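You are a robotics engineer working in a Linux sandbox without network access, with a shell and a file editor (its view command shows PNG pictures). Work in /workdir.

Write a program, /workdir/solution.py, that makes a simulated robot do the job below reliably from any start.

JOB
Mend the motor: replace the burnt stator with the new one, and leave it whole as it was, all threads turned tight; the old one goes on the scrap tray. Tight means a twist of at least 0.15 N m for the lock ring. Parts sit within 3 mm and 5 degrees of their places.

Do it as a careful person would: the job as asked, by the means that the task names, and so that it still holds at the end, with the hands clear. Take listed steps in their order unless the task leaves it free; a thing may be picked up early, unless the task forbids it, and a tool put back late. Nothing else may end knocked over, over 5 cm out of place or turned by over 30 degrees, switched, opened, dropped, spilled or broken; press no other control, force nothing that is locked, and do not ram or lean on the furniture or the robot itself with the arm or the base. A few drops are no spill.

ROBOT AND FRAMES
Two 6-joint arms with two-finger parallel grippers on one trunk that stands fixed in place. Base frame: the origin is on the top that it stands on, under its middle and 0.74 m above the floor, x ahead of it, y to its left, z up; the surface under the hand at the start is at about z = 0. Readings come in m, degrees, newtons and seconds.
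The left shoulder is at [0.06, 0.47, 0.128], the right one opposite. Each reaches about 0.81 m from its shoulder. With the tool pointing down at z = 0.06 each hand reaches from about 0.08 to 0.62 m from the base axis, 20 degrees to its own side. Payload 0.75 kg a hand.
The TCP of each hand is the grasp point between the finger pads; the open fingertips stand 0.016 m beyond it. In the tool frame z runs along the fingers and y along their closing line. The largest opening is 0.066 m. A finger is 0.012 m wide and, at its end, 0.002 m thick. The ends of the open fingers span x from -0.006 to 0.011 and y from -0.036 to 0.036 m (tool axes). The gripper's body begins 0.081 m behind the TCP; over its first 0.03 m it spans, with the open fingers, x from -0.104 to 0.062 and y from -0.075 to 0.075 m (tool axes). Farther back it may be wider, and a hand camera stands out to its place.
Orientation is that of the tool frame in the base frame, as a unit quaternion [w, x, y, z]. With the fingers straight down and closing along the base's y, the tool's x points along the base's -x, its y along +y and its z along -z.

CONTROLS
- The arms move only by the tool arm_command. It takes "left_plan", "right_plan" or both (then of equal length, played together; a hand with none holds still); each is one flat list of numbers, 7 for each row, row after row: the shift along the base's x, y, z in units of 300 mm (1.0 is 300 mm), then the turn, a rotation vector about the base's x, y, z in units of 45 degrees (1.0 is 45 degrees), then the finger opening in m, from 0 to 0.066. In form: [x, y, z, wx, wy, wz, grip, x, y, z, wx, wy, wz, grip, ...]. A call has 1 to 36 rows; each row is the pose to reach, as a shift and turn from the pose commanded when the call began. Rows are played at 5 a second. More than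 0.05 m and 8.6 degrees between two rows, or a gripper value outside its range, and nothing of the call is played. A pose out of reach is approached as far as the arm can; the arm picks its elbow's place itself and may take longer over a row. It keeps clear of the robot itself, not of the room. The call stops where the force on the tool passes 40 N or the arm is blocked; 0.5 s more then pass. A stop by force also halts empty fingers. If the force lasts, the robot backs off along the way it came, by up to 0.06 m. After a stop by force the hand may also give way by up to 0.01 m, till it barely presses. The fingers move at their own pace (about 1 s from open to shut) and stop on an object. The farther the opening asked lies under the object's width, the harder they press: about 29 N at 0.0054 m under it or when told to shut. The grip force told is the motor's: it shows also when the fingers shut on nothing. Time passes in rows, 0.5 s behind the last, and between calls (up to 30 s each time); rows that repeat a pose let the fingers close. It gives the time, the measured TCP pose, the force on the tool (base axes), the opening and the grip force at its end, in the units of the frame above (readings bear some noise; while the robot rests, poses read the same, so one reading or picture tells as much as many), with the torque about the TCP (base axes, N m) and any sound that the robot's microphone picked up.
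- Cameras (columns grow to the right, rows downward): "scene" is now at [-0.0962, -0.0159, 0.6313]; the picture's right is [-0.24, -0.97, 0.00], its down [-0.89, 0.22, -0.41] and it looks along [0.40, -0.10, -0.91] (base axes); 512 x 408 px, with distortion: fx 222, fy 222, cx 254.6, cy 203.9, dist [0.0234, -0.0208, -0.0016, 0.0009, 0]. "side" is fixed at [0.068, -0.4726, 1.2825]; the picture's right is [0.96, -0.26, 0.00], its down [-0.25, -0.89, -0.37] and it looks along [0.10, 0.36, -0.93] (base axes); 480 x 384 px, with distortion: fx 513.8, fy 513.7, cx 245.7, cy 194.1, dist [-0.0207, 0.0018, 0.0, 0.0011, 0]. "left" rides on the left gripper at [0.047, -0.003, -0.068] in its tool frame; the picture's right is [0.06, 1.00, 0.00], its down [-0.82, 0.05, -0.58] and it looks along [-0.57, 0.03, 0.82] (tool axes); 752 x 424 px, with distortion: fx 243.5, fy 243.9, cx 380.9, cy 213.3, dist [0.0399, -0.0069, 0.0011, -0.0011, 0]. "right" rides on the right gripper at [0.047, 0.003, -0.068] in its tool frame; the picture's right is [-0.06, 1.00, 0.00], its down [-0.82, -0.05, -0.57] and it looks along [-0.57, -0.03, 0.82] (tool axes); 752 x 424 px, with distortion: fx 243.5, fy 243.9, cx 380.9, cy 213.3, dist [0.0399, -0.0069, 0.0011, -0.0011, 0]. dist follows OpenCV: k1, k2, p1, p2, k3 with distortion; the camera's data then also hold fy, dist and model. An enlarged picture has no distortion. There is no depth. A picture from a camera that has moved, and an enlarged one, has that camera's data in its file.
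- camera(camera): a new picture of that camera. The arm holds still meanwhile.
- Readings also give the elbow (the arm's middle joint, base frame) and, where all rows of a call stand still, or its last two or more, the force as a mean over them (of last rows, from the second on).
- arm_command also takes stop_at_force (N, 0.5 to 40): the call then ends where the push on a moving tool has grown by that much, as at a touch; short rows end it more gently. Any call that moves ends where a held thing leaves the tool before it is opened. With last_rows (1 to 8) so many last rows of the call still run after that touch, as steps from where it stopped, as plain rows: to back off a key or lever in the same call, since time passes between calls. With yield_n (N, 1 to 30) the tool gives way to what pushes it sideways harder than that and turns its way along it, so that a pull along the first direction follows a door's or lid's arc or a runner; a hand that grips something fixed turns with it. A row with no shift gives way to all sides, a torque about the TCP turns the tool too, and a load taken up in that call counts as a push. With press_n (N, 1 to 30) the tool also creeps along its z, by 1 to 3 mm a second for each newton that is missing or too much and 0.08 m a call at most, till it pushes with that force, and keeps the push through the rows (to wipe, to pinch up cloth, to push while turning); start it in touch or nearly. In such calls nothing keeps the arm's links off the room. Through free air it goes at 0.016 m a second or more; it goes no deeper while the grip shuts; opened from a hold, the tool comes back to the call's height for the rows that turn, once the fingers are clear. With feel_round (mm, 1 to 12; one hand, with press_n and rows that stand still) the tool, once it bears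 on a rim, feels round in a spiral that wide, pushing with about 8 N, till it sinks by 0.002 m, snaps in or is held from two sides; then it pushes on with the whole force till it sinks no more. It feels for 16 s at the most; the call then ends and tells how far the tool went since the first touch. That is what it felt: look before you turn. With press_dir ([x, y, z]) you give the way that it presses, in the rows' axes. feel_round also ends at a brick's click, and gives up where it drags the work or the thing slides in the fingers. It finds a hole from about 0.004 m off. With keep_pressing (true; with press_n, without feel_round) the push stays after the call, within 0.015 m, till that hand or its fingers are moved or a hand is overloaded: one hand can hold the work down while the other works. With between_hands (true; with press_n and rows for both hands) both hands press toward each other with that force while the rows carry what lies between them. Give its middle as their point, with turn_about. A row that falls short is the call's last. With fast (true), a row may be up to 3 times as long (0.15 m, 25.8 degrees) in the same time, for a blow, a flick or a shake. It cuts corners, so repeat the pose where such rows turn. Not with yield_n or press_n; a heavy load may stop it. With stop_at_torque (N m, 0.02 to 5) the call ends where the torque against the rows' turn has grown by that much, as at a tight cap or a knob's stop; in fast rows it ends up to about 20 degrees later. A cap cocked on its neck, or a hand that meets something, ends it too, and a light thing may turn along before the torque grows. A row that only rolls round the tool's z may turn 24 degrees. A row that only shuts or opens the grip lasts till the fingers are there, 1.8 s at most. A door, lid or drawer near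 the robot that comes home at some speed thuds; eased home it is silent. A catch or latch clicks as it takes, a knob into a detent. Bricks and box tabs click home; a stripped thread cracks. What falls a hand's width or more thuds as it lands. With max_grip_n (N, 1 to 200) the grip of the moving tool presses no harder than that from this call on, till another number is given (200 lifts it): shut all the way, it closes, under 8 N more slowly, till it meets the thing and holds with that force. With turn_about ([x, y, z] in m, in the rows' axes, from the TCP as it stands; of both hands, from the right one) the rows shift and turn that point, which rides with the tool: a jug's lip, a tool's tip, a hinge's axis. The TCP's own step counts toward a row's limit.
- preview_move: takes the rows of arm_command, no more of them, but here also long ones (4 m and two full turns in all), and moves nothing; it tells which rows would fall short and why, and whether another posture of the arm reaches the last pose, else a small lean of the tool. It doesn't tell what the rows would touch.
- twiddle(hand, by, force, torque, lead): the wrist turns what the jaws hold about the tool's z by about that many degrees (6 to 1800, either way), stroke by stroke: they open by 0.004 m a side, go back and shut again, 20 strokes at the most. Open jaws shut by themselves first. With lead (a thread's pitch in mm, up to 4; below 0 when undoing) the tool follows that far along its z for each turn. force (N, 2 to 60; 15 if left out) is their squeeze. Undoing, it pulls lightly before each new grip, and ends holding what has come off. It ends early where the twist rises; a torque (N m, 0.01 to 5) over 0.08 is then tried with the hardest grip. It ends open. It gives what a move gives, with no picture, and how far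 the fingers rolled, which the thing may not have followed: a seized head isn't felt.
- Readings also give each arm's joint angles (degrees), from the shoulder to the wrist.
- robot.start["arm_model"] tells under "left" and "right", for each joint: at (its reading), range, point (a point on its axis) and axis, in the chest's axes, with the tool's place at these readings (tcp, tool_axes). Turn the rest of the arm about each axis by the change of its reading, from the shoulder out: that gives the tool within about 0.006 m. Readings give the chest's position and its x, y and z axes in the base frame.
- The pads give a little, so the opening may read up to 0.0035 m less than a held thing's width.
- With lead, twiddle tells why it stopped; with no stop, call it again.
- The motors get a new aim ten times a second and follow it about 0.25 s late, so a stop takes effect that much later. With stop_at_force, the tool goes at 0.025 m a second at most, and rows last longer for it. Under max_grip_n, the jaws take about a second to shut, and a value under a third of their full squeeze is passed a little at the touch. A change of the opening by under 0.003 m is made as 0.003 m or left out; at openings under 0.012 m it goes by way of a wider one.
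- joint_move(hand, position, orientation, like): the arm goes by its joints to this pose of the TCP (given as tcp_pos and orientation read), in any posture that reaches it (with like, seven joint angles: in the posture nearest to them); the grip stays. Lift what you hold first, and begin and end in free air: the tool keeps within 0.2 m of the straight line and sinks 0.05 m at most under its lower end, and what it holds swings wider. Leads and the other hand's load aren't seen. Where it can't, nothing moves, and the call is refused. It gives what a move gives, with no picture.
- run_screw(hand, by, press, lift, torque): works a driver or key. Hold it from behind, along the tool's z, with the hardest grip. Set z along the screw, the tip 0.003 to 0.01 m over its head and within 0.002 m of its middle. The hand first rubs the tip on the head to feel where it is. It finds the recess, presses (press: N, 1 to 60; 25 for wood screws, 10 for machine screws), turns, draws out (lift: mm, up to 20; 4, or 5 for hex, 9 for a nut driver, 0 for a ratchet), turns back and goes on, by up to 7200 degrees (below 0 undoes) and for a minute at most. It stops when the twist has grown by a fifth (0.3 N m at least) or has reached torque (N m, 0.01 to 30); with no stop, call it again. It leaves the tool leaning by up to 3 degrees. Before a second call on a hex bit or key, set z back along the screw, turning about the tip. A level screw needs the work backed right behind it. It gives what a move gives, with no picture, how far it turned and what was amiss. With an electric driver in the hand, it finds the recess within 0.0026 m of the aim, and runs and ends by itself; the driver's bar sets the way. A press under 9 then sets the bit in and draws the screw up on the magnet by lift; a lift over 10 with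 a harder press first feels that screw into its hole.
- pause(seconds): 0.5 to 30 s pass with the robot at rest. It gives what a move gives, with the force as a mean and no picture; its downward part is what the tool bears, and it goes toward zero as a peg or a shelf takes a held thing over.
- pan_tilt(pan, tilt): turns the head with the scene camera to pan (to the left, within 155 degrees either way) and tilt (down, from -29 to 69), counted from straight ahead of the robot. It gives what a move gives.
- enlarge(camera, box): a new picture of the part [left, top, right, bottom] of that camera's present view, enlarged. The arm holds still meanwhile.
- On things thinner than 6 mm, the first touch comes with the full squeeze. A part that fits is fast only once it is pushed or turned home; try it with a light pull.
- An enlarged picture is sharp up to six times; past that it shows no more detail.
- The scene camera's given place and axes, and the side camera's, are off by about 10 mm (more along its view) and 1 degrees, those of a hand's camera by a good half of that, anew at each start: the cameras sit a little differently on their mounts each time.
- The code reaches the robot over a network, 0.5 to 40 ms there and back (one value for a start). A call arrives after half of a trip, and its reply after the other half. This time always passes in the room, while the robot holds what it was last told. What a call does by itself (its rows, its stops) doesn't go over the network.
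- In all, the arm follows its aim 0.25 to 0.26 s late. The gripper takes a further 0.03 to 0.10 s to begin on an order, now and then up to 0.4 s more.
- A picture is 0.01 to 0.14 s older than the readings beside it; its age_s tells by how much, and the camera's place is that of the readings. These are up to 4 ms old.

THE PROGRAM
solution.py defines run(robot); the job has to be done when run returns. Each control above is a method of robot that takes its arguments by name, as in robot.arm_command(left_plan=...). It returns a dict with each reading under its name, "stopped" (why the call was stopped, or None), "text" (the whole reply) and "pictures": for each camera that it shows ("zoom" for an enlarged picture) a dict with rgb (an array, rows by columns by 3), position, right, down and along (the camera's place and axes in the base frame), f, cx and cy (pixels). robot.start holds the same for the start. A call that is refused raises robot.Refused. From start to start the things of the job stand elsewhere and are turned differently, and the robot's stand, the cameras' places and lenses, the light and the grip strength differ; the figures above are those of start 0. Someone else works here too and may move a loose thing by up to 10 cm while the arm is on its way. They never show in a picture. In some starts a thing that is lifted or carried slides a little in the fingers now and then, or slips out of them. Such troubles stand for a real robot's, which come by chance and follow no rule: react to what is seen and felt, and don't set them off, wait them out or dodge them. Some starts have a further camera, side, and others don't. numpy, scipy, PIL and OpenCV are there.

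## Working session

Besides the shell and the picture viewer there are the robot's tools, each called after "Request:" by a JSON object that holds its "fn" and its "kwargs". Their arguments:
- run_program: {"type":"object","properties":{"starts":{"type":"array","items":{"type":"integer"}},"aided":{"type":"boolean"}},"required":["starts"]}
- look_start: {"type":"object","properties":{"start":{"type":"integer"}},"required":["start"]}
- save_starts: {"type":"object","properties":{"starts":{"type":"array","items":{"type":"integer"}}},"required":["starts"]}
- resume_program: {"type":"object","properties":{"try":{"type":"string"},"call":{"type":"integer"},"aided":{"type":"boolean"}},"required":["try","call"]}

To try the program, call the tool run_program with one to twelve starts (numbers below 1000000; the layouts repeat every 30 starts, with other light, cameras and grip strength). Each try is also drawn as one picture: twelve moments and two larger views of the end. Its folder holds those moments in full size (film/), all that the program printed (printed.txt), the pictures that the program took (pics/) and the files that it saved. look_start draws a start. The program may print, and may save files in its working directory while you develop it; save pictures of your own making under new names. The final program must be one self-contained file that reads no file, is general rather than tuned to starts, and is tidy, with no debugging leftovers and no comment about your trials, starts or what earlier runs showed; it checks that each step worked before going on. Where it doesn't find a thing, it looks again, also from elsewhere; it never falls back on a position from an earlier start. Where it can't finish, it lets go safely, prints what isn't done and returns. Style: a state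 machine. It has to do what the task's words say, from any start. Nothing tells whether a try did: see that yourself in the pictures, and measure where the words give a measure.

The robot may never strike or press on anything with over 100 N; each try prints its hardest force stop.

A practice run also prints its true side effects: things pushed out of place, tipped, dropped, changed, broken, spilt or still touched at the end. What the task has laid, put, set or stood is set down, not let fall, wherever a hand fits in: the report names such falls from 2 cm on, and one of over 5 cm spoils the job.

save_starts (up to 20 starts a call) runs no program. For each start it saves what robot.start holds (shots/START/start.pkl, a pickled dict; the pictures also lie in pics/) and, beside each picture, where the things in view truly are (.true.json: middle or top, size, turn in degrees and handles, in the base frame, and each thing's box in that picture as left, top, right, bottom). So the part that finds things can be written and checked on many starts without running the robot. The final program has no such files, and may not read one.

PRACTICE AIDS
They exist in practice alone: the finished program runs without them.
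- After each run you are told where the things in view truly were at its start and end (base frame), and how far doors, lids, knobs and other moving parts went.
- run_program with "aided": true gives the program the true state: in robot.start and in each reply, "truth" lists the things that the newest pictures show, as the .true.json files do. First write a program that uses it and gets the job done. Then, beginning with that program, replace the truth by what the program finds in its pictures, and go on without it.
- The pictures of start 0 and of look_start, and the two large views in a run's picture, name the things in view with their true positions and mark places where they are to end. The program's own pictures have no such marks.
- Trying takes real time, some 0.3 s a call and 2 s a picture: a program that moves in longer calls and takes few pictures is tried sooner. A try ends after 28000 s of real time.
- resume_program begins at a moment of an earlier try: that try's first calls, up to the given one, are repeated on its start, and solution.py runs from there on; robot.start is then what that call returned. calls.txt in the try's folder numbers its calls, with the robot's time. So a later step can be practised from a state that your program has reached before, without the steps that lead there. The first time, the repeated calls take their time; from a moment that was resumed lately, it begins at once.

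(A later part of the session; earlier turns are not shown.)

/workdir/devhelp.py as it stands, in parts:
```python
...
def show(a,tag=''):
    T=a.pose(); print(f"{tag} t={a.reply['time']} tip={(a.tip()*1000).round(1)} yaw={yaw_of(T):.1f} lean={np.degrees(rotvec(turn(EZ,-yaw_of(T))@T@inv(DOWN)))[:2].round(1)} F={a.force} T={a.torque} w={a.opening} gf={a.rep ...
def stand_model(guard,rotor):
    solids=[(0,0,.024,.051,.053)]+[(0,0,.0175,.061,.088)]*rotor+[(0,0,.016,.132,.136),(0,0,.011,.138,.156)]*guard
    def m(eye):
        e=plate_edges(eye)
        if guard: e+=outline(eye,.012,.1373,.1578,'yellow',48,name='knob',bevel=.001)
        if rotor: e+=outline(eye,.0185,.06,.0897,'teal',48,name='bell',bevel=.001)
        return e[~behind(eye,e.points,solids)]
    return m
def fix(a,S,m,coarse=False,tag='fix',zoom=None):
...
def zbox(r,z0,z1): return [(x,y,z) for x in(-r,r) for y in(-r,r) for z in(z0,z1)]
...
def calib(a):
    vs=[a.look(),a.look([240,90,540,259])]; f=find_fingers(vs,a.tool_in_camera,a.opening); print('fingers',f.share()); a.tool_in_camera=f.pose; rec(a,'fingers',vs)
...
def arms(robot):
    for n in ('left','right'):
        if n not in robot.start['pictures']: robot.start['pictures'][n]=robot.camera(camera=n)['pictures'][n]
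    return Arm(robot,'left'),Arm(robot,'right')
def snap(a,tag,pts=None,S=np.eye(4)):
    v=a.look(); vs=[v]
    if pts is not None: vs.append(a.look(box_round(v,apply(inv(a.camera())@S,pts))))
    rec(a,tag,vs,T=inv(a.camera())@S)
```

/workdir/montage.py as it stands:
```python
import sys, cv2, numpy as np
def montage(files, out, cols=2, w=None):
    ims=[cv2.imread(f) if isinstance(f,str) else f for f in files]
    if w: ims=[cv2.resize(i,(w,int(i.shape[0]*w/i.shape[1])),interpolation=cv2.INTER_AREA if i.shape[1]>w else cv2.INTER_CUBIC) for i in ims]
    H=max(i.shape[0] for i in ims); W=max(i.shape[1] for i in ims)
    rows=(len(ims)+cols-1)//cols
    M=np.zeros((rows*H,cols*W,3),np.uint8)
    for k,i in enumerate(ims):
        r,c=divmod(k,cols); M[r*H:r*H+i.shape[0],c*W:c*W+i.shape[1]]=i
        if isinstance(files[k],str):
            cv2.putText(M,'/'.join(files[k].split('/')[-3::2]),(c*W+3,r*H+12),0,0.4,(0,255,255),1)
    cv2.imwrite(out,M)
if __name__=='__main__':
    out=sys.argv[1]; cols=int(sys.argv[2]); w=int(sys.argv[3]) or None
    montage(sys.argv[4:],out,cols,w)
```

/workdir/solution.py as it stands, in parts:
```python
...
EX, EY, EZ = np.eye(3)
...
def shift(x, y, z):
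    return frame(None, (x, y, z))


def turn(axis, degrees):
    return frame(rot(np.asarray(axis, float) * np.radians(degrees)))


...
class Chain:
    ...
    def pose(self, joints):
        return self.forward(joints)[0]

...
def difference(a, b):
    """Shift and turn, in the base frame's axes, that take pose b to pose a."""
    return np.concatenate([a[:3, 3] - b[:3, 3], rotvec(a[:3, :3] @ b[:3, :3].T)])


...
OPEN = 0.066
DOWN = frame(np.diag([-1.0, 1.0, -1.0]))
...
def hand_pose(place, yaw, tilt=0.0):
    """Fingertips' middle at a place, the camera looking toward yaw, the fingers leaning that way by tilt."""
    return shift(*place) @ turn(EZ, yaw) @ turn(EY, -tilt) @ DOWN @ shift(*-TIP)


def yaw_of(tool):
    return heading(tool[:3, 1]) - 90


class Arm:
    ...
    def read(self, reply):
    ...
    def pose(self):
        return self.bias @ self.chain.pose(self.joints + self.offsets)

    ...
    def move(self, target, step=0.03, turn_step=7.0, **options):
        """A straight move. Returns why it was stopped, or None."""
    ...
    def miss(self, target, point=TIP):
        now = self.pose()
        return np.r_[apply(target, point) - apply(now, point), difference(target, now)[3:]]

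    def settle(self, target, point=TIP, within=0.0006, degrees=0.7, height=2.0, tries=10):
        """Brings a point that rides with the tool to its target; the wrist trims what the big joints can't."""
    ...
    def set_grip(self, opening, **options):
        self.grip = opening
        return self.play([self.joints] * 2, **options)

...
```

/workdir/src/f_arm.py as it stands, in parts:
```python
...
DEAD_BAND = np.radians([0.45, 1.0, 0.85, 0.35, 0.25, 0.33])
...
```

View /workdir/v/a.png

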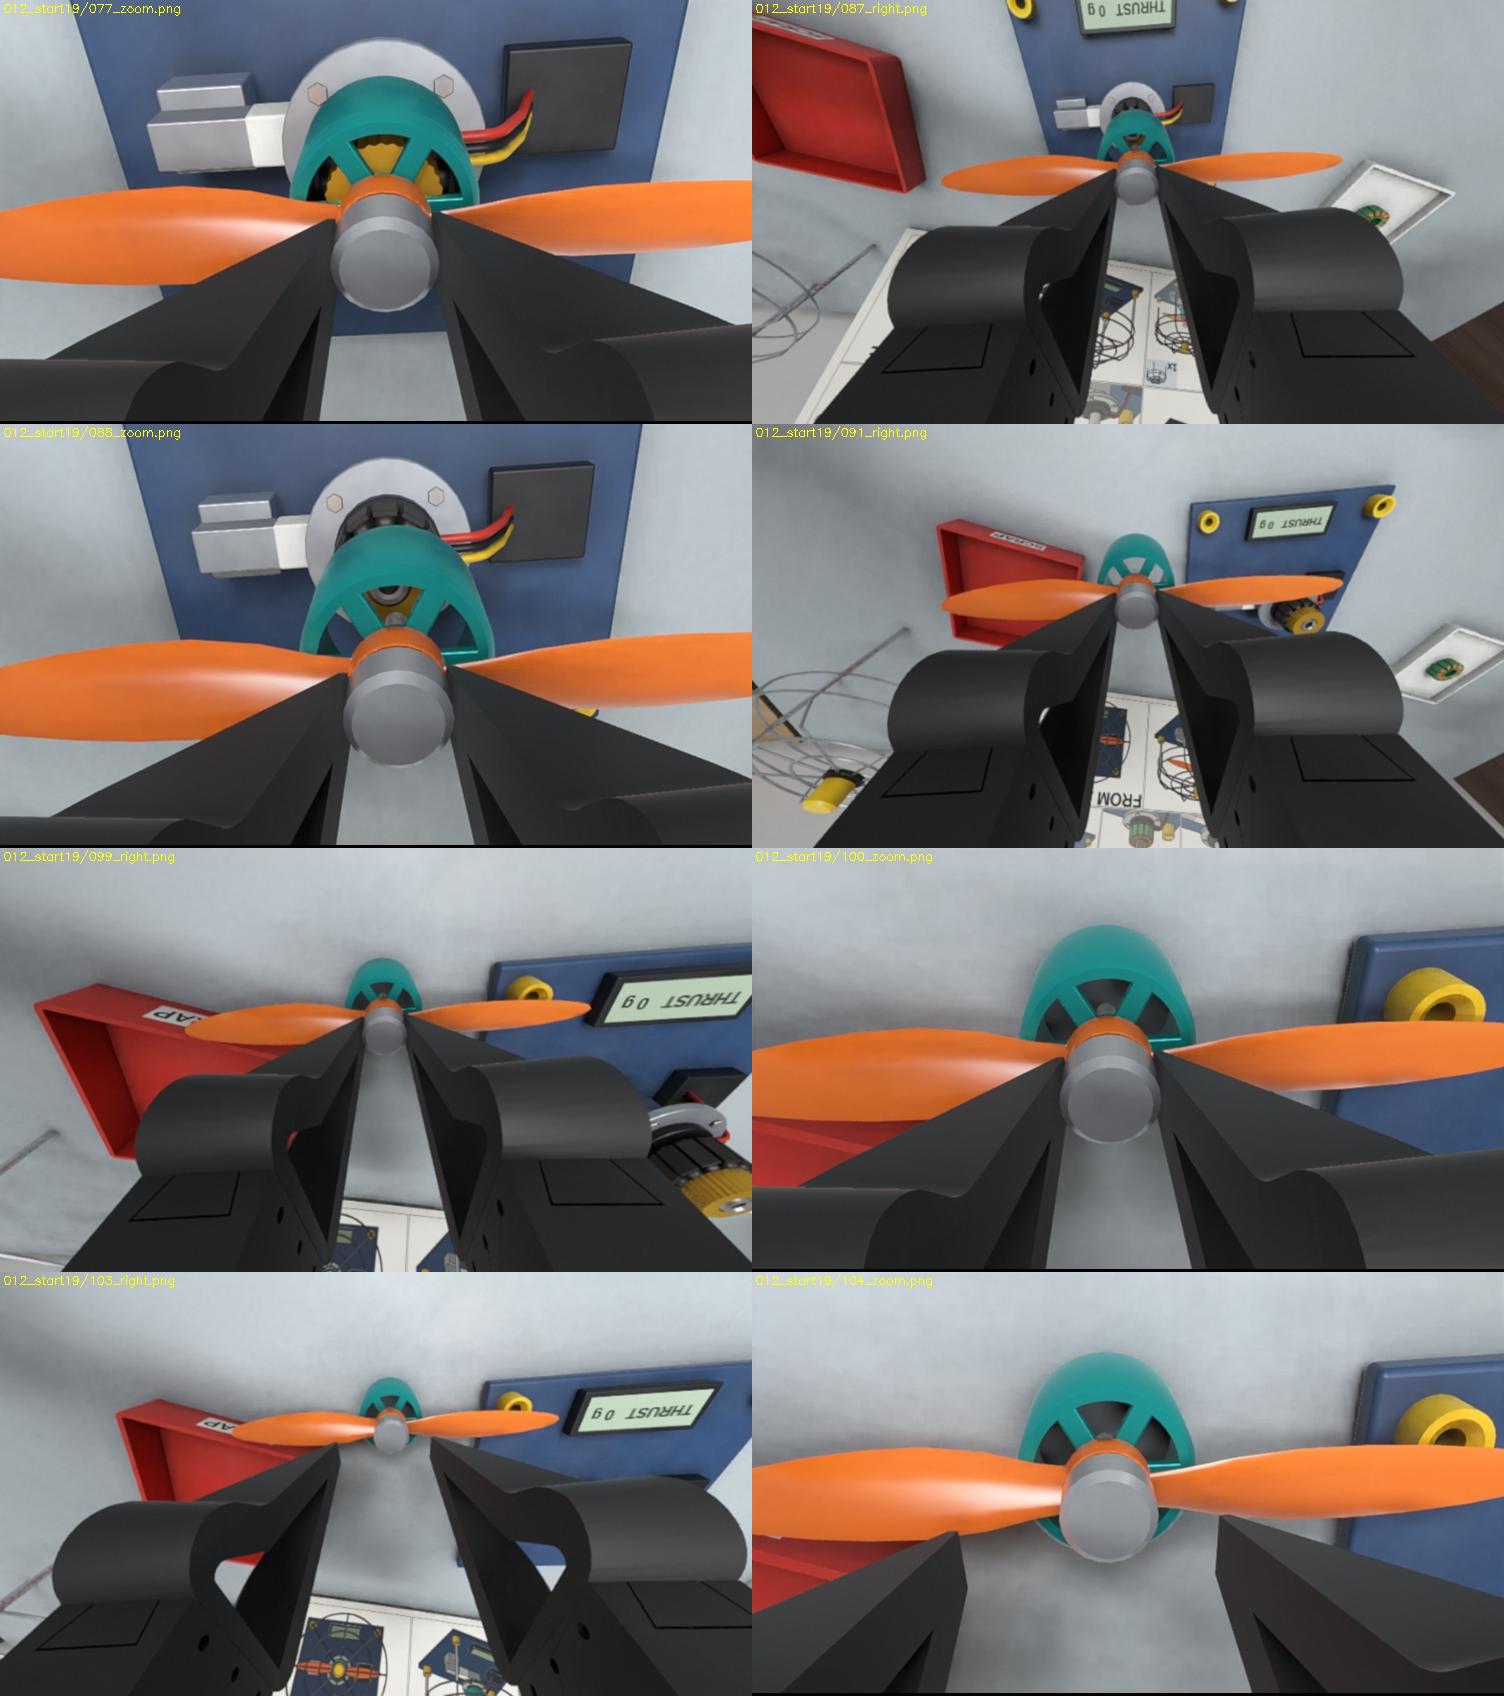

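View /workdir/v/b.png

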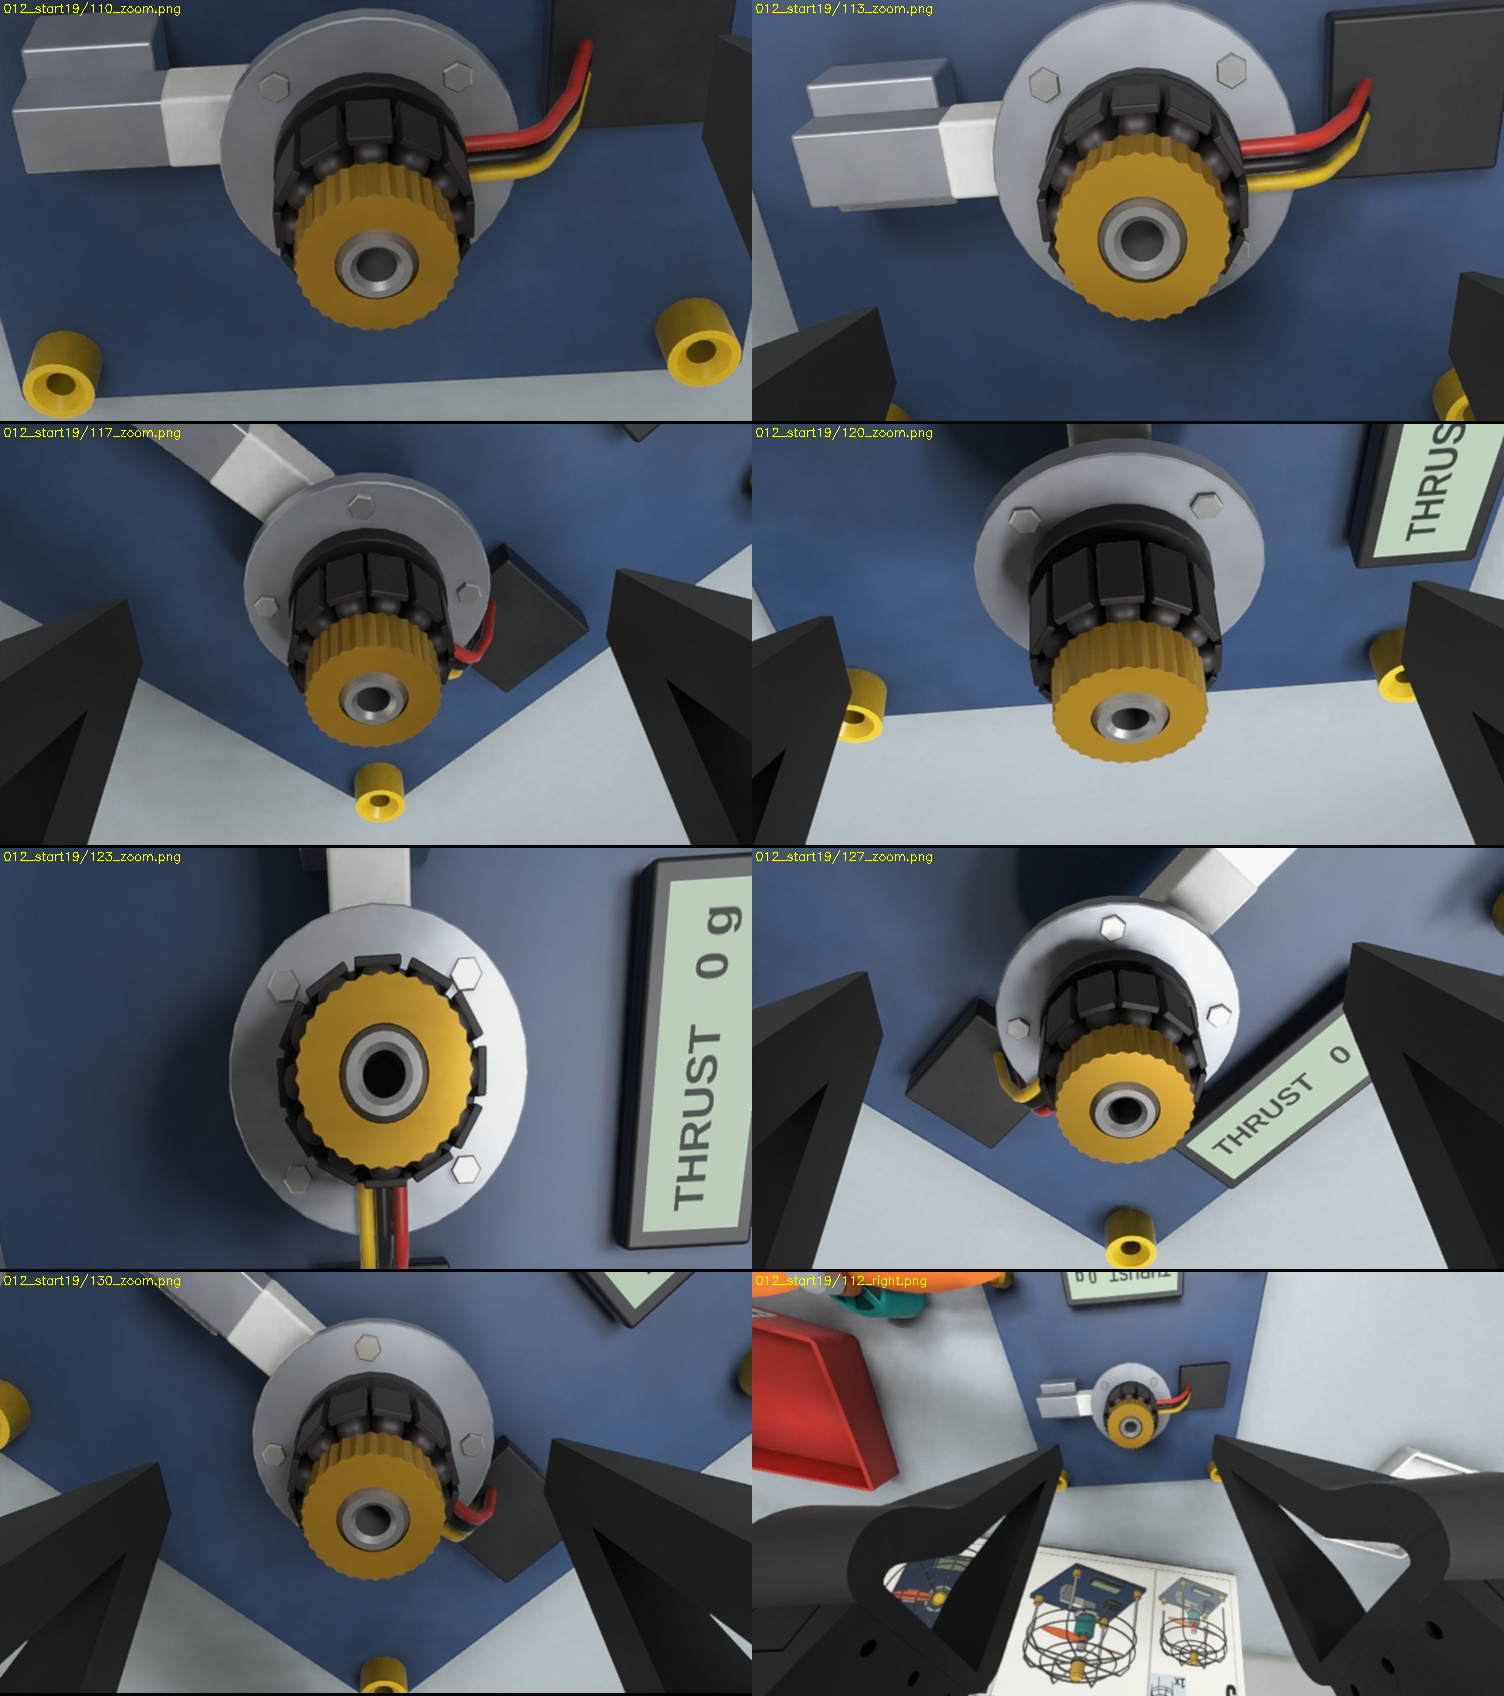

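```bash
cd /workdir; cat > e.py <<'EOF'
def run(robot):
    c=np.array([.227,-.067,0]); S=shift(*c)@turn(EZ,-73)
    l,a=arms(robot)
    yaw=62
    a.move(hand_pose(c+.12*EZ,yaw)); calib(a)
    m=stand_model(0,0); fix(a,S,m,True)
    def axial(z,yaw): return shift(*(c+z*EZ))@turn(EZ,yaw)@DOWN@shift(0,0,-.016)
    P=np.array([0,0,.016])
    T=axial(.095,yaw); a.move(T); fix(a,S,m); print(a.settle(T,P)); 
    T=axial(.0775,yaw); a.move(T,.01); fix(a,S,m); print(a.settle(T,P,within=.0004))
    a.set_grip(.034); show(a,'pre'); snap(a,'pre',zbox(.02,.05,.09),S)
    for k in range(8):
        r=a.read(robot.twiddle(hand='right',by=-180,force=30,torque=.6,lead=-1.0)); print(r['text']); show(a,'tw')
        print(np.degrees(a.joints))
        fix(a,S,m,zoom=zbox(.02,.05,.09))
        if r['right_grip_force']>5: break
EOF
cat src/*.py devhelp.py e.py > solution.py
```

```text
(no output)
```

Request:
{"fn": "resume_program", "kwargs": {"try": "012_start19", "call": 115, "aided": true}}

```text
start 19: the program ran to its end; ended at 125 s after 33 calls; force stops 0; side effects: km lock is still touched; picture: runs/013_start19/film.png
truly, at the start (base frame, m): thrust stand middle [0.227, -0.067, 0.043], turned -73.0 degrees; new stator middle [0.285, 0.229, 0.012], turned -95.0 degrees; lock ring middle [0.227, -0.067, 0.08], turned -73.0 degrees; propeller rotor middle [0.227, -0.067, 0.087], turned -73.0 degrees; wire guard middle [0.227, -0.067, 0.085], turned -73.0 degrees; burnt stator middle [0.227, -0.067, 0.069], turned -73.0 degrees; scrap tray top [0.293, -0.324, 0.004], turned -94.0 degrees; motor leaflet middle [0.503, -0.083, 0.133], turned -96.0 degrees; spares tray middle [0.285, 0.229, 0.007], turned -95.0 degrees; scrap tray middle [0.293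, -0.324, 0.014], turned -94.0 degrees
truly, at the end (base frame, m): thrust stand middle [0.227, -0.064, 0.043], turned -73.0 degrees; new stator middle [0.285, 0.229, 0.012], turned -95.0 degrees; lock ring middle [0.227, -0.064, 0.081], turned -72.0 degrees; propeller rotor middle [0.199, -0.227, 0.027], turned -74.0 degrees; wire guard middle [0.47, -0.455, 0.073], turned -135.0 degrees; burnt stator middle [0.227, -0.064, 0.069], turned -73.0 degrees; scrap tray top [0.293, -0.324, 0.004], turned -94.0 degrees; scrap tray middle [0.293, -0.324, 0.014], turned -94.0 degrees; spares tray middle [0.285, 0.229, 0.007], turned -95.0 degrees; motor leaflet middle [0.524, -0.093, 0.133], turned -90.0 degrees
fingers 1.0
fix share 0.96 doubt 0.77 corr [ 3.1 -7.8  0.8] [-1.01  1.67  3.63]
fix share 0.97 doubt 0.77 corr [-0.1 -0.4 -1.3] [-0.07 -0.03  0.  ]
True
fix share 0.97 doubt 0.68 corr [-0.   0.   0.4] [-0.07 -0.06 -0.01]
False
pre t=104.5 tip=[224.7 -70.3  76.4] yaw=61.9 lean=[0.2 0. ] F=[-1.9 -3.1 -1.1] T=[ 0.02 -0.06 -0.05] w=0.0338 gf=0.1 
time: 124.8
left_tcp_pos: [0.2485, 0.3063, 0.2533]
left_orientation: [0.001, 0.001, 1.0, -0.004]
left_ft_force: [0.0, -0.8, 0.8]
left_mean force: [0.21, -0.07, 0.02]
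left_torque: [-0.04, 0.04, -0.01]
left_grip_width: 0.0661
left_grip_force: 0.0
left_joint angles: [40.8, -20.8, 0.0, 106.3, 0.3, 94.1, 40.7]
left_elbow: [0.0222, 0.503, 0.4299]
right_tcp_pos: [0.2339, -0.0726, 0.0872]
right_orientation: [-0.016, 0.887, -0.461, 0.011]
right_ft_force: [1.2, 1.4, 2.1]
right_mean force: [1.28, 1.78, 2.93]
right_torque: [-0.07, 0.0, 0.0]
right_grip_width: 0.0
right_grip_force: 25.9
right_joint angles: [67.0, 17.8, 0.0, 93.5, -1.5, 67.1, -57.4]
right_elbow: [0.118, -0.3329, 0.3961]
chest position: [0.0001, 0.0001, 0.1282]
chest axes: [[1.0, 0.0, 0.0], [0.0, 1.0, 0.0], [0.0, 0.0, 1.0]]
head pan, tilt: [-6.7, 62.3]
fingers rolled: -27.0
strokes: 1
stopped: the grip shut on nothing
tw t=124.8 tip=[238.6 -83.   70.8] yaw=-231.6 lean=[-0.2  0.5] F=[1.2 1.4 2.1] T=[-0.07  0.    0.  ] w=0.0 gf=25.9 the grip shut on nothing fingers rolled: -27.0 strokes: 1 stopped: the grip shut on nothing
[ 67.0247  17.7934  93.4895  -1.52    67.0844 -57.4254]
fix share 0.49 doubt 2.24 corr [-1.1 -1.2 -0.2] [-0.98 -0.8  -0.66]
```

```bash
cd /workdir; ls runs/013_start19/film; tail -34 runs/013_start19/calls.txt | tr '\n' ';'; F=$(ls runs/013_start19/pics/*.png); python3 montage.py v/a.png 2 752 $(echo "$F" | tail -4)
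```

```text
00_35s.png
01_40s.png
02_51s.png
03_56s.png
04_61s.png
05_66s.png
06_78s.png
07_84s.png
08_90s.png
09_95s.png
10_125s.png
11_125s.png
115 87.5 s enlarge;116 87.6 s camera;117 87.6 s camera;118 88.5 s arm_command;119 88.5 s camera;120 88.6 s enlarge;121 88.7 s camera;122 89.7 s arm_command;123 89.7 s camera;124 90.5 s arm_command;125 91.2 s arm_command;126 91.9 s arm_command;127 92.6 s arm_command;128 93.3 s arm_command;129 94.1 s arm_command;130 94.8 s arm_command;131 95.7 s arm_command;132 95.7 s camera;133 96.5 s arm_command;134 97.2 s arm_command;135 98.0 s arm_command;136 98.7 s arm_command;137 99.4 s arm_command;138 100.1 s arm_command;139 100.8 s arm_command;140 101.7 s arm_command;141 102.4 s arm_command;142 103.1 s arm_command;143 104.5 s arm_command;144 104.5 s camera;145 104.5 s enlarge;146 124.8 s twiddle;147 124.8 s camera;148 124.8 s enlarge;
```

View /workdir/v/a.png

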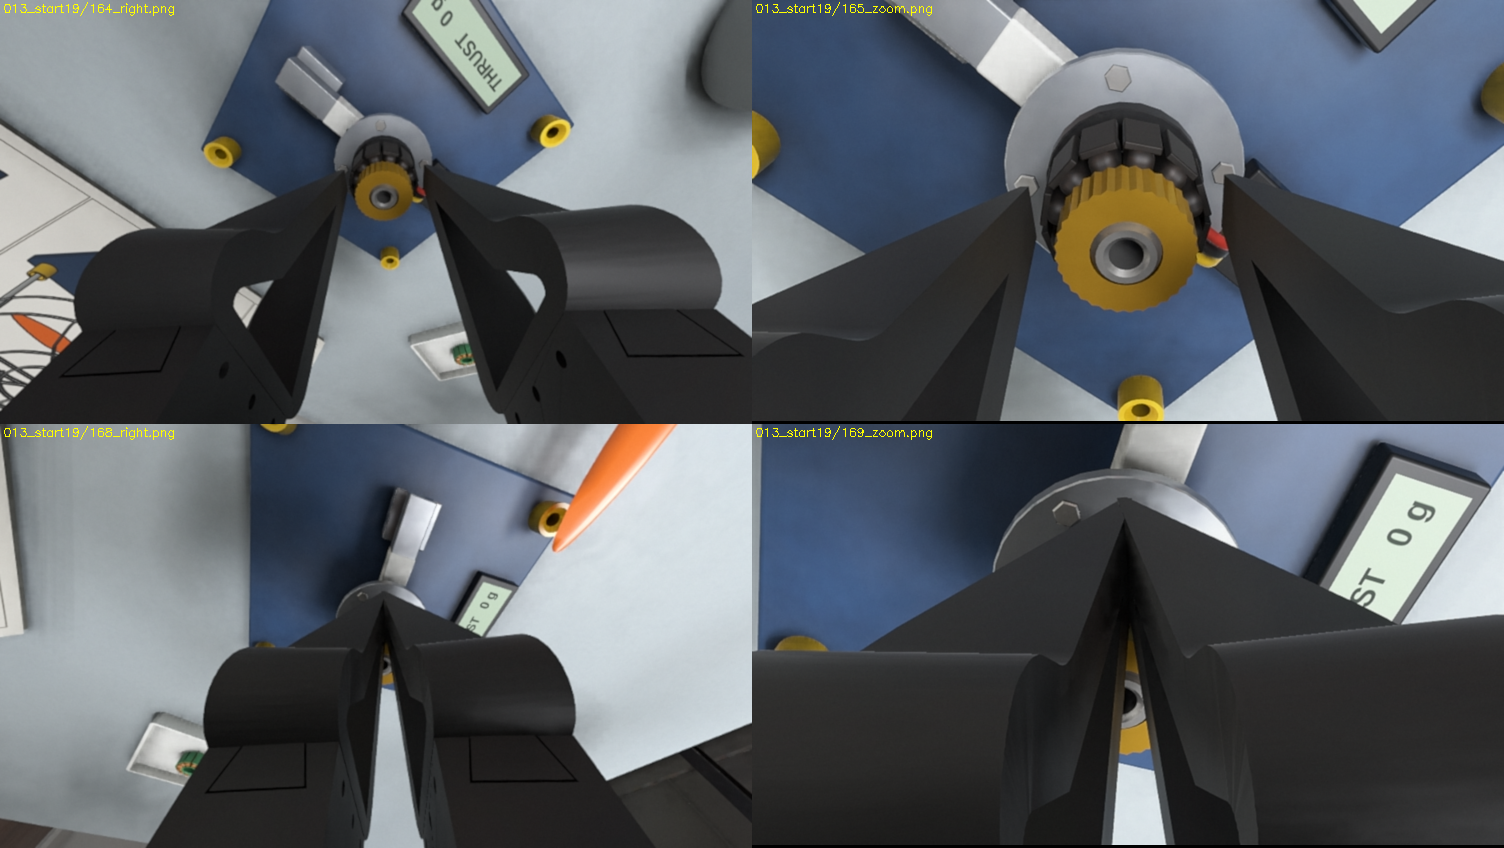

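View /workdir/runs/013_start19/film.png

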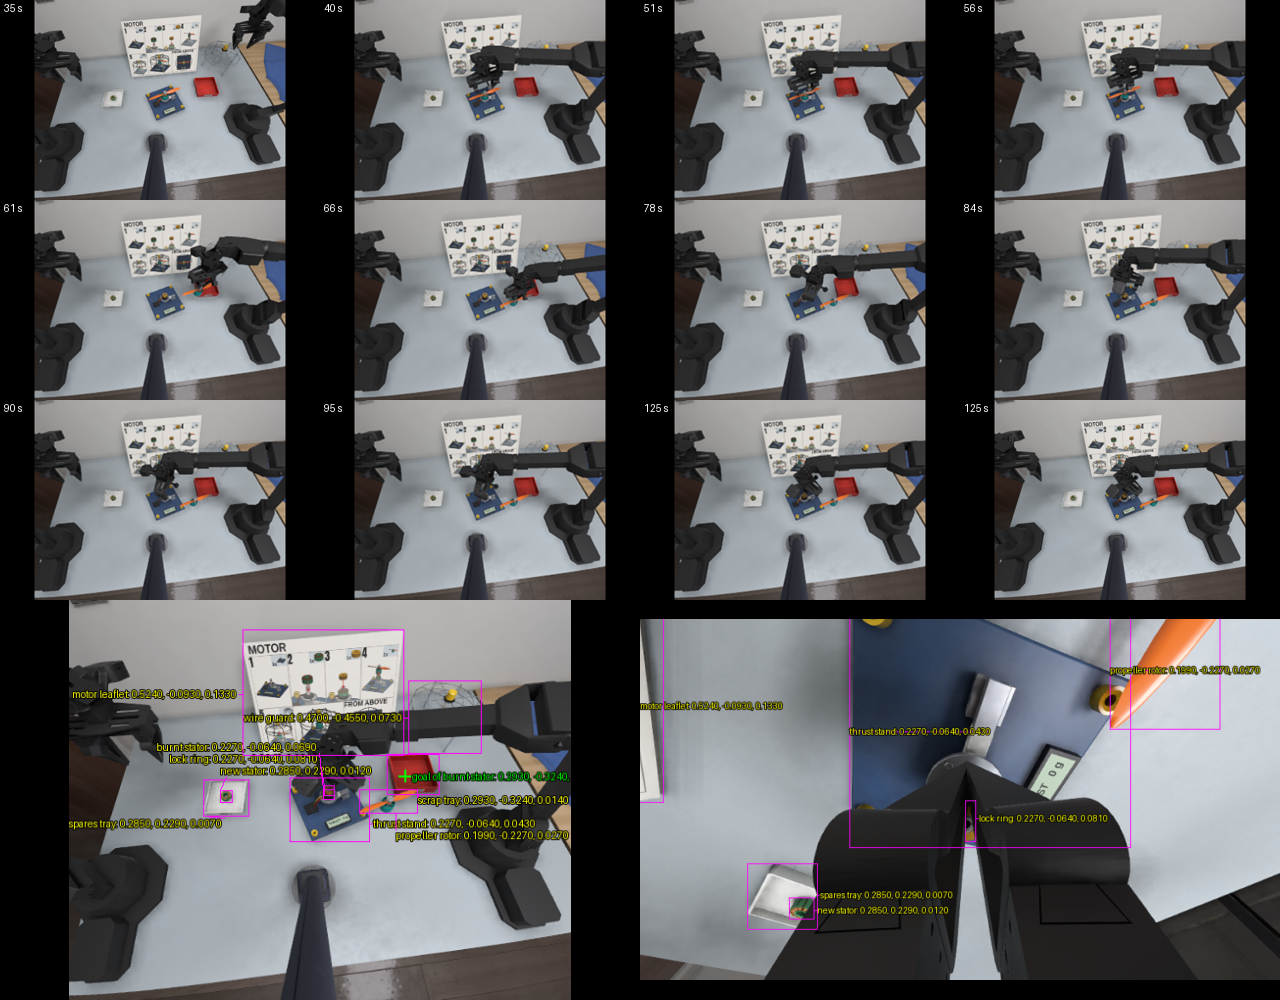

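```bash
cd /workdir; cat > t_servo.py <<'EOF'
from dv import *
np.set_printoptions(precision=2, suppress=True, linewidth=200, formatter={'float':lambda x:f'{x:5.2f}'})
for f in sys.argv[1:]:
    P=pickle.load(open(f,'rb'))
    for p in P:
        step=np.degrees(p['goal']-p['before']); got=np.degrees(p['after']-p['before']); s=np.degrees(p['slack']); DB=np.degrees(DEAD_BAND)
        wanted=np.clip(step/0.06,-1,1)*0.42*DB; take=np.where((wanted-s)*step>0,wanted-s,0)*(np.abs(step)>0.02)
        print(p['n'],'step',step[:5],'cmd',(step+take)[:5],'got',got[:5],'slack',s[:5])
EOF
python3 t_servo.py runs/013_start19/play.pkl; python3 t_servo.py runs/012_start19/play.pkl | head -24
```

```text
2 step [-1.52 -2.61 -4.06  2.30  6.37] cmd [-1.71 -3.03 -4.42  2.45  6.48] got [-1.05 -1.70 -4.39  2.01  6.59] slack [ 0.00  0.00  0.00  0.00  0.00]
1 step [ 0.81 -0.05  4.08 -0.77 -6.42] cmd [ 1.22 -0.05  4.47 -1.09 -6.42] got [ 0.28 -0.29  3.51 -0.49 -6.07] slack [-0.23 -0.50 -0.03  0.17 -0.11]
1 step [ 0.43  0.43  0.00 -0.06  0.29] cmd [ 0.43  1.10  0.00 -0.06  0.52] got [ 0.80  0.04  0.26 -0.42  0.35] slack [ 0.23 -0.26  0.42 -0.17 -0.12]
1 step [-0.26  0.23  0.00  0.13 -0.39] cmd [-0.30  0.23  0.00  0.13 -0.54] got [-0.00  0.11  0.02  0.11 -0.24] slack [-0.15  0.50  0.16  0.17  0.04]
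1 step [-0.26  0.11  0.00  0.02 -0.18] cmd [-0.26  0.11  0.00  0.02 -0.18] got [-0.04  0.16 -0.01  0.10 -0.25] slack [-0.23  0.50  0.14  0.17 -0.12]
1 step [-0.23  0.00  0.00 -0.05  0.06] cmd [-0.23  0.00  0.00 -0.28  0.23] got [-0.20 -0.06  0.27 -0.12 -0.48] slack [-0.23  0.45  0.15  0.10 -0.06]
1 step [ 0.00  0.00 -0.22 -0.01  0.48] cmd [ 0.00  0.00 -0.46 -0.01  0.48] got [-0.01 -0.00  0.04 -0.02  0.11] slack [-0.23  0.50 -0.12 -0.07  0.12]
1 step [ 0.00  0.00 -0.26  0.03  0.37] cmd [ 0.00  0.00 -0.26  0.17  0.37] got [-0.04  0.10 -0.22  0.04  1.09] slack [-0.22  0.50 -0.42 -0.05  0.12]
1 step [ 0.00 -0.14  0.00  0.07 -0.74] cmd [ 0.00 -0.97  0.00  0.13 -0.74] got [ 0.01 -0.04 -0.17  0.09 -0.50] slack [-0.18  0.40 -0.42  0.08 -0.12]
2 step [-0.01  0.94  2.09 -0.02 -3.20] cmd [-0.01  1.86  2.70 -0.02 -3.20] got [-0.05  0.69  1.88  0.11 -3.24] slack [-0.19 -0.50 -0.25  0.12 -0.12]
1 step [ 0.00  0.42  0.00 -0.05  0.30] cmd [ 0.00  0.42  0.00 -0.17  0.49] got [ 0.00  0.49  0.21 -0.03  0.22] slack [-0.15  0.50  0.42 -0.01 -0.09]
1 step [ 0.00 -0.19  0.00 -0.02 -0.20] cmd [ 0.00 -1.05  0.00 -0.02 -0.43] got [-0.01 -0.01  0.20 -0.10 -0.50] slack [-0.15  0.44  0.21 -0.15  0.12]
1 step [ 0.00 -0.31  0.00  0.09  0.04] cmd [ 0.00 -0.31  0.00  0.31  0.04] got [-0.00 -0.07  0.04 -0.00  0.31] slack [-0.14 -0.50  0.01 -0.07  0.12]
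1 step [ 0.00 -0.26  0.00  0.10 -0.31] cmd [ 0.00 -0.26  0.00  0.10 -0.31] got [ 0.01 -0.30 -0.02  0.01 -0.50] slack [-0.14 -0.50 -0.02  0.17 -0.12]
1 step [ 0.00  0.00  0.00  0.07  0.22] cmd [ 0.00  0.00  0.00  0.07  0.26] got [ 0.00 -0.24  0.19  0.21  0.01] slack [-0.14 -0.46 -0.00  0.17  0.06]
1 step [ 0.00  0.17  0.00 -0.15 -0.04] cmd [ 0.00  0.81  0.00 -0.33 -0.25] got [-0.01 -0.01  0.07 -0.12 -0.32] slack [-0.15 -0.23 -0.20  0.03  0.12]
1 step [ 0.00  0.13  0.00 -0.01  0.18] cmd [ 0.00  0.13  0.00 -0.01  0.18] got [-0.00  0.01  0.01  0.01 -0.10] slack [-0.14  0.50 -0.26 -0.17  0.12]
1 step [ 0.00  0.12  0.00 -0.02  0.27] cmd [ 0.00  0.12  0.00 -0.02  0.27] got [ 0.00  0.14  0.15 -0.02  0.80] slack [-0.14  0.50 -0.27 -0.17  0.12]
1 step [ 0.00  0.00 -0.20 -0.00 -0.45] cmd [ 0.00  0.00 -0.20 -0.00 -0.45] got [-0.02  0.08 -0.05 -0.11 -0.51] slack [-0.14  0.48 -0.42 -0.17 -0.12]
1 step [ 0.00  0.00 -0.25  0.15  0.19] cmd [ 0.00  0.00 -0.25  0.36  0.35] got [ 0.01 -0.03  0.03  0.19 -0.18] slack [-0.12  0.41 -0.42 -0.07 -0.06]
2 step [ 0.00  0.00  0.00  0.00  0.00] cmd [ 0.00  0.00  0.00  0.00  0.00] got [-0.01  0.01 -0.03  0.15  0.38] slack [-0.12  0.43 -0.42  0.10  0.12]
15 step [69.36 19.20 -16.15  1.33 -1.77] cmd [69.55 19.62 -16.50  1.48 -1.88] got [70.44 20.33 -17.48  0.72 -0.55] slack [ 0.00  0.00  0.00  0.00  0.00]
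3 step [-5.59  6.07 -1.31 -0.03 -7.11] cmd [-5.59  6.99 -2.09 -0.28 -7.11] got [-5.07  6.29 -0.94 -0.41 -7.42] slack [-0.23 -0.50  0.42  0.17 -0.12]
1 step [-0.43 -0.46  0.00  0.20 -0.13] cmd [-0.43 -1.07  0.00  0.20 -0.36] got [-0.44  0.06 -0.11  0.19 -0.74] slack [-0.23  0.19 -0.42  0.17  0.12]
1 step [ 0.00 -0.45  0.00  0.03  0.72] cmd [ 0.00 -0.45  0.00  0.03  0.72] got [-0.00 -0.11 -0.02  0.10  0.59] slack [-0.22 -0.50 -0.32  0.17  0.12]
1 step [ 0.00 -0.33  0.00 -0.06  0.17] cmd [ 0.00 -0.33  0.00 -0.30  0.17] got [-0.01 -0.29 -0.02 -0.03  0.44] slack [-0.21 -0.50 -0.30  0.11  0.12]
1 step [ 0.00  0.00  0.00 -0.01 -0.25] cmd [ 0.00  0.00  0.00 -0.01 -0.25] got [-0.02 -0.23 -0.03 -0.10 -0.39] slack [-0.21 -0.50 -0.28 -0.16 -0.12]
1 step [ 0.00  0.22  0.00  0.12  0.18] cmd [ 0.00  0.90  0.00  0.34  0.27] got [ 0.02 -0.01 -0.02  0.23 -0.00] slack [-0.19 -0.27 -0.25 -0.08  0.02]
1 step [ 0.00  0.24  0.00 -0.15  0.20] cmd [ 0.00  0.24  0.00 -0.33  0.20] got [-0.02  0.02 -0.01 -0.21  0.07] slack [-0.21  0.50 -0.23  0.03  0.12]
1 step [ 0.00  0.22  0.00  0.09  0.14] cmd [ 0.00  0.22  0.00  0.33  0.14] got [-0.00  0.06  0.05  0.01  0.26] slack [-0.19  0.50 -0.22 -0.09  0.12]
1 step [ 0.00  0.13  0.00  0.09 -0.18] cmd [ 0.00  0.13  0.00  0.09 -0.29] got [-0.00  0.16 -0.04  0.10  0.04] slack [-0.19  0.50 -0.27  0.17  0.00]
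1 step [ 0.00  0.00  0.00 -0.01 -0.17] cmd [ 0.00  0.00  0.00 -0.01 -0.17] got [-0.00  0.18  0.00  0.01  0.00] slack [-0.19  0.47 -0.23  0.16 -0.12]
1 step [ 0.00  0.00 -0.27 -0.01  0.14] cmd [ 0.00  0.00 -0.40 -0.01  0.37] got [ 0.00  0.02 -0.20  0.01  0.30] slack [-0.19  0.29 -0.23  0.15 -0.12]
3 step [ 0.20  0.61  3.95 -0.28 -5.22] cmd [ 0.58  0.77  4.73 -0.56 -5.27] got [ 0.01  0.16  4.49 -0.21 -5.69] slack [-0.19  0.26 -0.42  0.13 -0.05]
1 step [ 0.17  0.29 -0.29 -0.02  0.16] cmd [ 0.17  0.29 -0.47 -0.02  0.16] got [ 0.09  0.28  0.22 -0.02 -0.09] slack [ 0.23  0.50 -0.18 -0.17  0.12]
1 step [ 0.00  0.00 -0.49  0.16  0.22] cmd [ 0.00  0.00 -0.49  0.48  0.22] got [ 0.11  0.23 -0.39  0.08  0.59] slack [ 0.23  0.50 -0.42 -0.17  0.12]
1 step [ 0.00  0.00 -0.44 -0.14  0.05] cmd [ 0.00  0.00 -0.44 -0.46  0.26] got [-0.02  0.09 -0.62  0.11  0.20] slack [ 0.11  0.27 -0.42  0.17 -0.12]
1 step [ 0.00  0.00  0.00 -0.20  0.07] cmd [ 0.00  0.00  0.00 -0.20  0.23] got [ 0.14  0.02 -0.08 -0.59  0.12] slack [ 0.14  0.18 -0.25 -0.17 -0.06]
2 step [ 0.00  0.00  0.00  0.00  0.00] cmd [ 0.00  0.00  0.00  0.00  0.00] got [ 0.01  0.06 -0.05  0.12  0.06] slack [-0.00  0.16 -0.17  0.17  0.05]
1 step [-0.10 -0.36  0.07  0.20 -0.06] cmd [-0.27 -0.88  0.55  0.30 -0.14] got [ 0.00  0.00 -0.00 -0.01  0.01] slack [-0.01  0.10 -0.12  0.05 -0.02]
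2 step [-0.10 -0.50 -0.31  0.21  0.45] cmd [-0.10 -0.50 -1.09  0.21  0.68] got [-0.04 -0.05 -0.83  0.08  1.02] slack [-0.23 -0.50  0.42  0.17 -0.12]
1 step [-0.06 -0.63  0.01  0.13  0.13] cmd [-0.06 -0.63  0.01  0.13  0.36] got [ 0.03 -0.57 -0.00  0.03  0.19] slack [-0.23 -0.50  0.16  0.17 -0.12]
1 step [-0.10 -0.23 -0.52  0.10  0.64] cmd [-0.10 -0.23 -1.05  0.10  0.70] got [-0.17 -0.04 -0.82  0.17  0.89] slack [-0.23 -0.50  0.17  0.17  0.04]
1 step [ 0.07 -0.39 -0.37 -0.07  0.62] cmd [ 0.41 -0.39 -0.67 -0.32  0.85] got [-0.01 -0.50 -0.73  0.02  0.59] slack [-0.16 -0.50 -0.05  0.11 -0.12]
1 step [ 0.07 -0.15 -0.62 -0.09  1.27] cmd [ 0.07 -0.18 -0.97 -0.09  1.27] got [ 0.02 -0.01 -1.57 -0.00  1.63] slack [ 0.23 -0.39  0.00 -0.17  0.12]
```

```bash
cd /workdir; cat > e.py <<'EOF'
def run(robot):
    l,a=arms(robot)
    a.move(hand_pose((.25,-.08,.22),62))
    rng=np.random.default_rng(0); out=[]
    def raw(d,n=1):
        mv=difference(a.chain.pose(a.joints+np.radians(d)),a.chain.pose(a.joints)); row=[*(mv[:3]/.3),*(np.degrees(mv[3:])/45),OPEN]
        b=a.joints.copy(); a.read(robot.arm_command(right_plan=[float(x) for x in row*n])); return np.degrees(a.joints-b)
    def pause(s):
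        b=a.joints.copy(); a.read(robot.pause(seconds=s)); return np.degrees(a.joints-b)
    np.set_printoptions(formatter={'float':lambda x:f'{x:5.2f}'})
    for k in range(14):
        d=np.zeros(6); j=[0,1,2,3,4,4,3][k%7]; d[j]=(1.5 if j<3 else .6)*(1 if k<7 else -1)
        print('cmd',d,'got',raw(d)); 
        print('   pause',pause(.5),pause(1.)); print('   zero ',raw(0*d),raw(0*d),raw(0*d,5))
EOF
cat src/*.py devhelp.py e.py > solution.py
```

```text
(no output)
```

Request:
{"fn": "run_program", "kwargs": {"starts": [19], "aided": true}}

```text
start 19: the program ran to its end; ended at 90 s after 85 calls; force stops 0; side effects: none; picture: runs/014_start19/film.png
truly, at the start (base frame, m): thrust stand middle [0.227, -0.067, 0.043], turned -73.0 degrees; new stator middle [0.285, 0.229, 0.012], turned -95.0 degrees; lock ring middle [0.227, -0.067, 0.08], turned -73.0 degrees; propeller rotor middle [0.227, -0.067, 0.087], turned -73.0 degrees; wire guard middle [0.227, -0.067, 0.085], turned -73.0 degrees; burnt stator middle [0.227, -0.067, 0.069], turned -73.0 degrees; scrap tray top [0.293, -0.324, 0.004], turned -94.0 degrees; motor leaflet middle [0.503, -0.083, 0.133], turned -96.0 degrees; spares tray middle [0.285, 0.229, 0.007], turned -95.0 degrees; scrap tray middle [0.293, -0.324, 0.014], turned -94.0 degrees
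truly, at the end (base frame, m): thrust stand middle [0.227, -0.067, 0.043], turned -73.0 degrees; new stator middle [0.285, 0.229, 0.012], turned -95.0 degrees; lock ring middle [0.227, -0.067, 0.08], turned -73.0 degrees; propeller rotor middle [0.227, -0.067, 0.087], turned -73.0 degrees; wire guard middle [0.227, -0.067, 0.085], turned -73.0 degrees; burnt stator middle [0.227, -0.067, 0.069], turned -73.0 degrees; scrap tray top [0.293, -0.324, 0.004], turned -94.0 degrees; motor leaflet middle [0.503, -0.083, 0.133], turned -96.0 degrees; spares tray middle [0.285, 0.229, 0.007], turned -95.0 degrees; scrap tray middle [0.293, -0.324, 0.014], turned -94.0 degrees
0] [ 0.01  0.01  0.01  0.00  0.00  0.00]
   zero  [-0.00  0.01  0.01 -0.01  0.02  0.00] [ 0.00  0.01  0.01 -0.00 -0.00 -0.00] [-0.00  0.00  0.01 -0.00  0.01 -0.00]
cmd [ 0.00  0.00  0.00  0.60  0.00  0.00] got [ 0.01  0.00 -0.00  0.21 -0.01  0.00]
   pause [ 0.01 -0.02  0.06  0.06 -0.01  0.00] [ 0.00  0.01 -0.05  0.11  0.23  0.02]
   zero  [ 0.00  0.01 -0.01  0.00 -0.01  0.00] [-0.00  0.02 -0.03  0.00  0.06  0.00] [ 0.00  0.01 -0.01  0.00 -0.01  0.00]
cmd [-1.50  0.00  0.00  0.00  0.00  0.00] got [-1.31 -0.04  0.10  0.18  0.31 -0.31]
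   pause [-0.01 -0.01 -0.00  0.03 -0.28  0.01] [-0.01  0.01  0.00 -0.00 -0.01 -0.00]
   zero  [ 0.00  0.00  0.00  0.00  0.00  0.00] [-0.03  0.00 -0.00  0.02 -0.00 -0.01] [ 0.00  0.00  0.00  0.00  0.00  0.00]
cmd [ 0.00 -1.50  0.00  0.00  0.00  0.00] got [ 0.01 -0.59  0.01 -0.09 -0.20  0.00]
   pause [ 0.00 -0.02  0.01  0.00  0.02  0.00] [-0.01 -0.05  0.03 -0.00  0.00 -0.00]
   zero  [-0.01 -0.01 -0.01 -0.00 -0.00 -0.00] [-0.01 -0.01  0.01  0.00 -0.01 -0.00] [ 0.00 -0.01  0.01 -0.01  0.01  0.08]
cmd [ 0.00  0.00 -1.50  0.00  0.00  0.00] got [-0.01 -0.02 -0.95  0.10  0.20  0.00]
   pause [-0.01 -0.03 -0.08 -0.01  0.06 -0.08] [ 0.00 -0.05 -0.02  0.00  0.02  0.00]
   zero  [-0.01  0.01 -0.07  0.00  0.00 -0.00] [-0.00 -0.01 -0.01  0.00  0.00  0.00] [-0.00  0.00 -0.03 -0.01 -0.03 -0.00]
cmd [ 0.00  0.00  0.00 -0.60  0.00  0.00] got [ 0.02  0.01 -0.05 -0.21  0.04 -0.00]
   pause [-0.02 -0.03  0.01 -0.19 -0.07  0.02] [-0.01 -0.05  0.01 -0.00 -0.01 -0.00]
   zero  [ 0.00 -0.00 -0.01  0.00 -0.01  0.00] [-0.00 -0.02 -0.00  0.01 -0.02 -0.00] [ 0.01 -0.03 -0.02  0.00  0.01  0.00]
cmd [ 0.00  0.00  0.00  0.00 -0.60  0.00] got [ 0.01  0.01 -0.01 -0.09 -0.51 -0.00]
   pause [-0.01  0.01 -0.07  0.00  0.00 -0.00] [-0.00 -0.02 -0.02  0.00  0.01  0.00]
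   zero  [ 0.01 -0.04 -0.01  0.00 -0.03  0.00] [-0.00 -0.00 -0.01 -0.02  0.01 -0.00] [-0.00 -0.01 -0.01  0.00  0.00  0.00]
cmd [ 0.00  0.00  0.00  0.00 -0.60  0.00] got [-0.01 -0.00 -0.10 -0.01 -0.62 -0.02]
   pause [-0.00 -0.01 -0.02 -0.00 -0.01 -0.00] [ 0.00 -0.02 -0.01 -0.01 -0.01  0.00]
   zero  [-0.00 -0.01 -0.01  0.00  0.00  0.00] [ 0.00  0.01 -0.03  0.00 -0.04  0.00] [-0.01 -0.02  0.01  0.00  0.02  0.02]
cmd [ 0.00  0.00  0.00 -0.60  0.00  0.00] got [-0.01 -0.02 -0.03 -0.30  0.09 -0.22]
   pause [ 0.00 -0.01  0.00 -0.08  0.01 -0.00] [-0.01 -0.01 -0.02 -0.03 -0.01 -0.00]
   zero  [ 0.00 -0.00 -0.01  0.00 -0.01  0.00] [ 0.00  0.02 -0.05 -0.00  0.03  0.00] [ 0.00 -0.03  0.01 -0.04 -0.02 -0.00]
```

```bash
cd /workdir; cat > e.py <<'EOF'
def run(robot):
    c=np.array([.227,-.067,0]); S=shift(*c)@turn(EZ,-73)
    l,a=arms(robot)
    yaw=62
    a.move(hand_pose(c+.12*EZ,yaw)); calib(a)
    m=stand_model(0,0); fix(a,S,m,True)
    P=np.array([.002,0,.016])
    def axial(z,yaw): return shift(*(c+z*EZ))@turn(EZ,yaw)@DOWN@shift(*-P)
    z=.0785
    for k in range(4):
        yaw=-28
        a.move(axial(.10,yaw_of(a.pose()))); T=axial(.10,yaw); a.move(T); fix(a,S,m,True,zoom=zbox(.02,.05,.09)); print(a.settle(T,P,within=.0008,tries=4)); 
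        T=axial(z,yaw); a.move(T,.01); print(a.settle(T,P,within=.0008,tries=4),a.miss(T,P)[:3]*1000)
        a.set_grip(0); show(a,'grip'); snap(a,'grip',zbox(.02,.05,.09),S)
        for yaw in (-18,-8,22,62,107,152,197,222):
            a.move(axial(z,yaw),turn_step=5); show(a,'turn')
            if yaw in (62,152): fix(a,S,m,zoom=zbox(.02,.05,.09))
        a.set_grip(.04); show(a,'open')
        z+=.001
EOF
cat src/*.py devhelp.py e.py > solution.py
```

```text
(no output)
```

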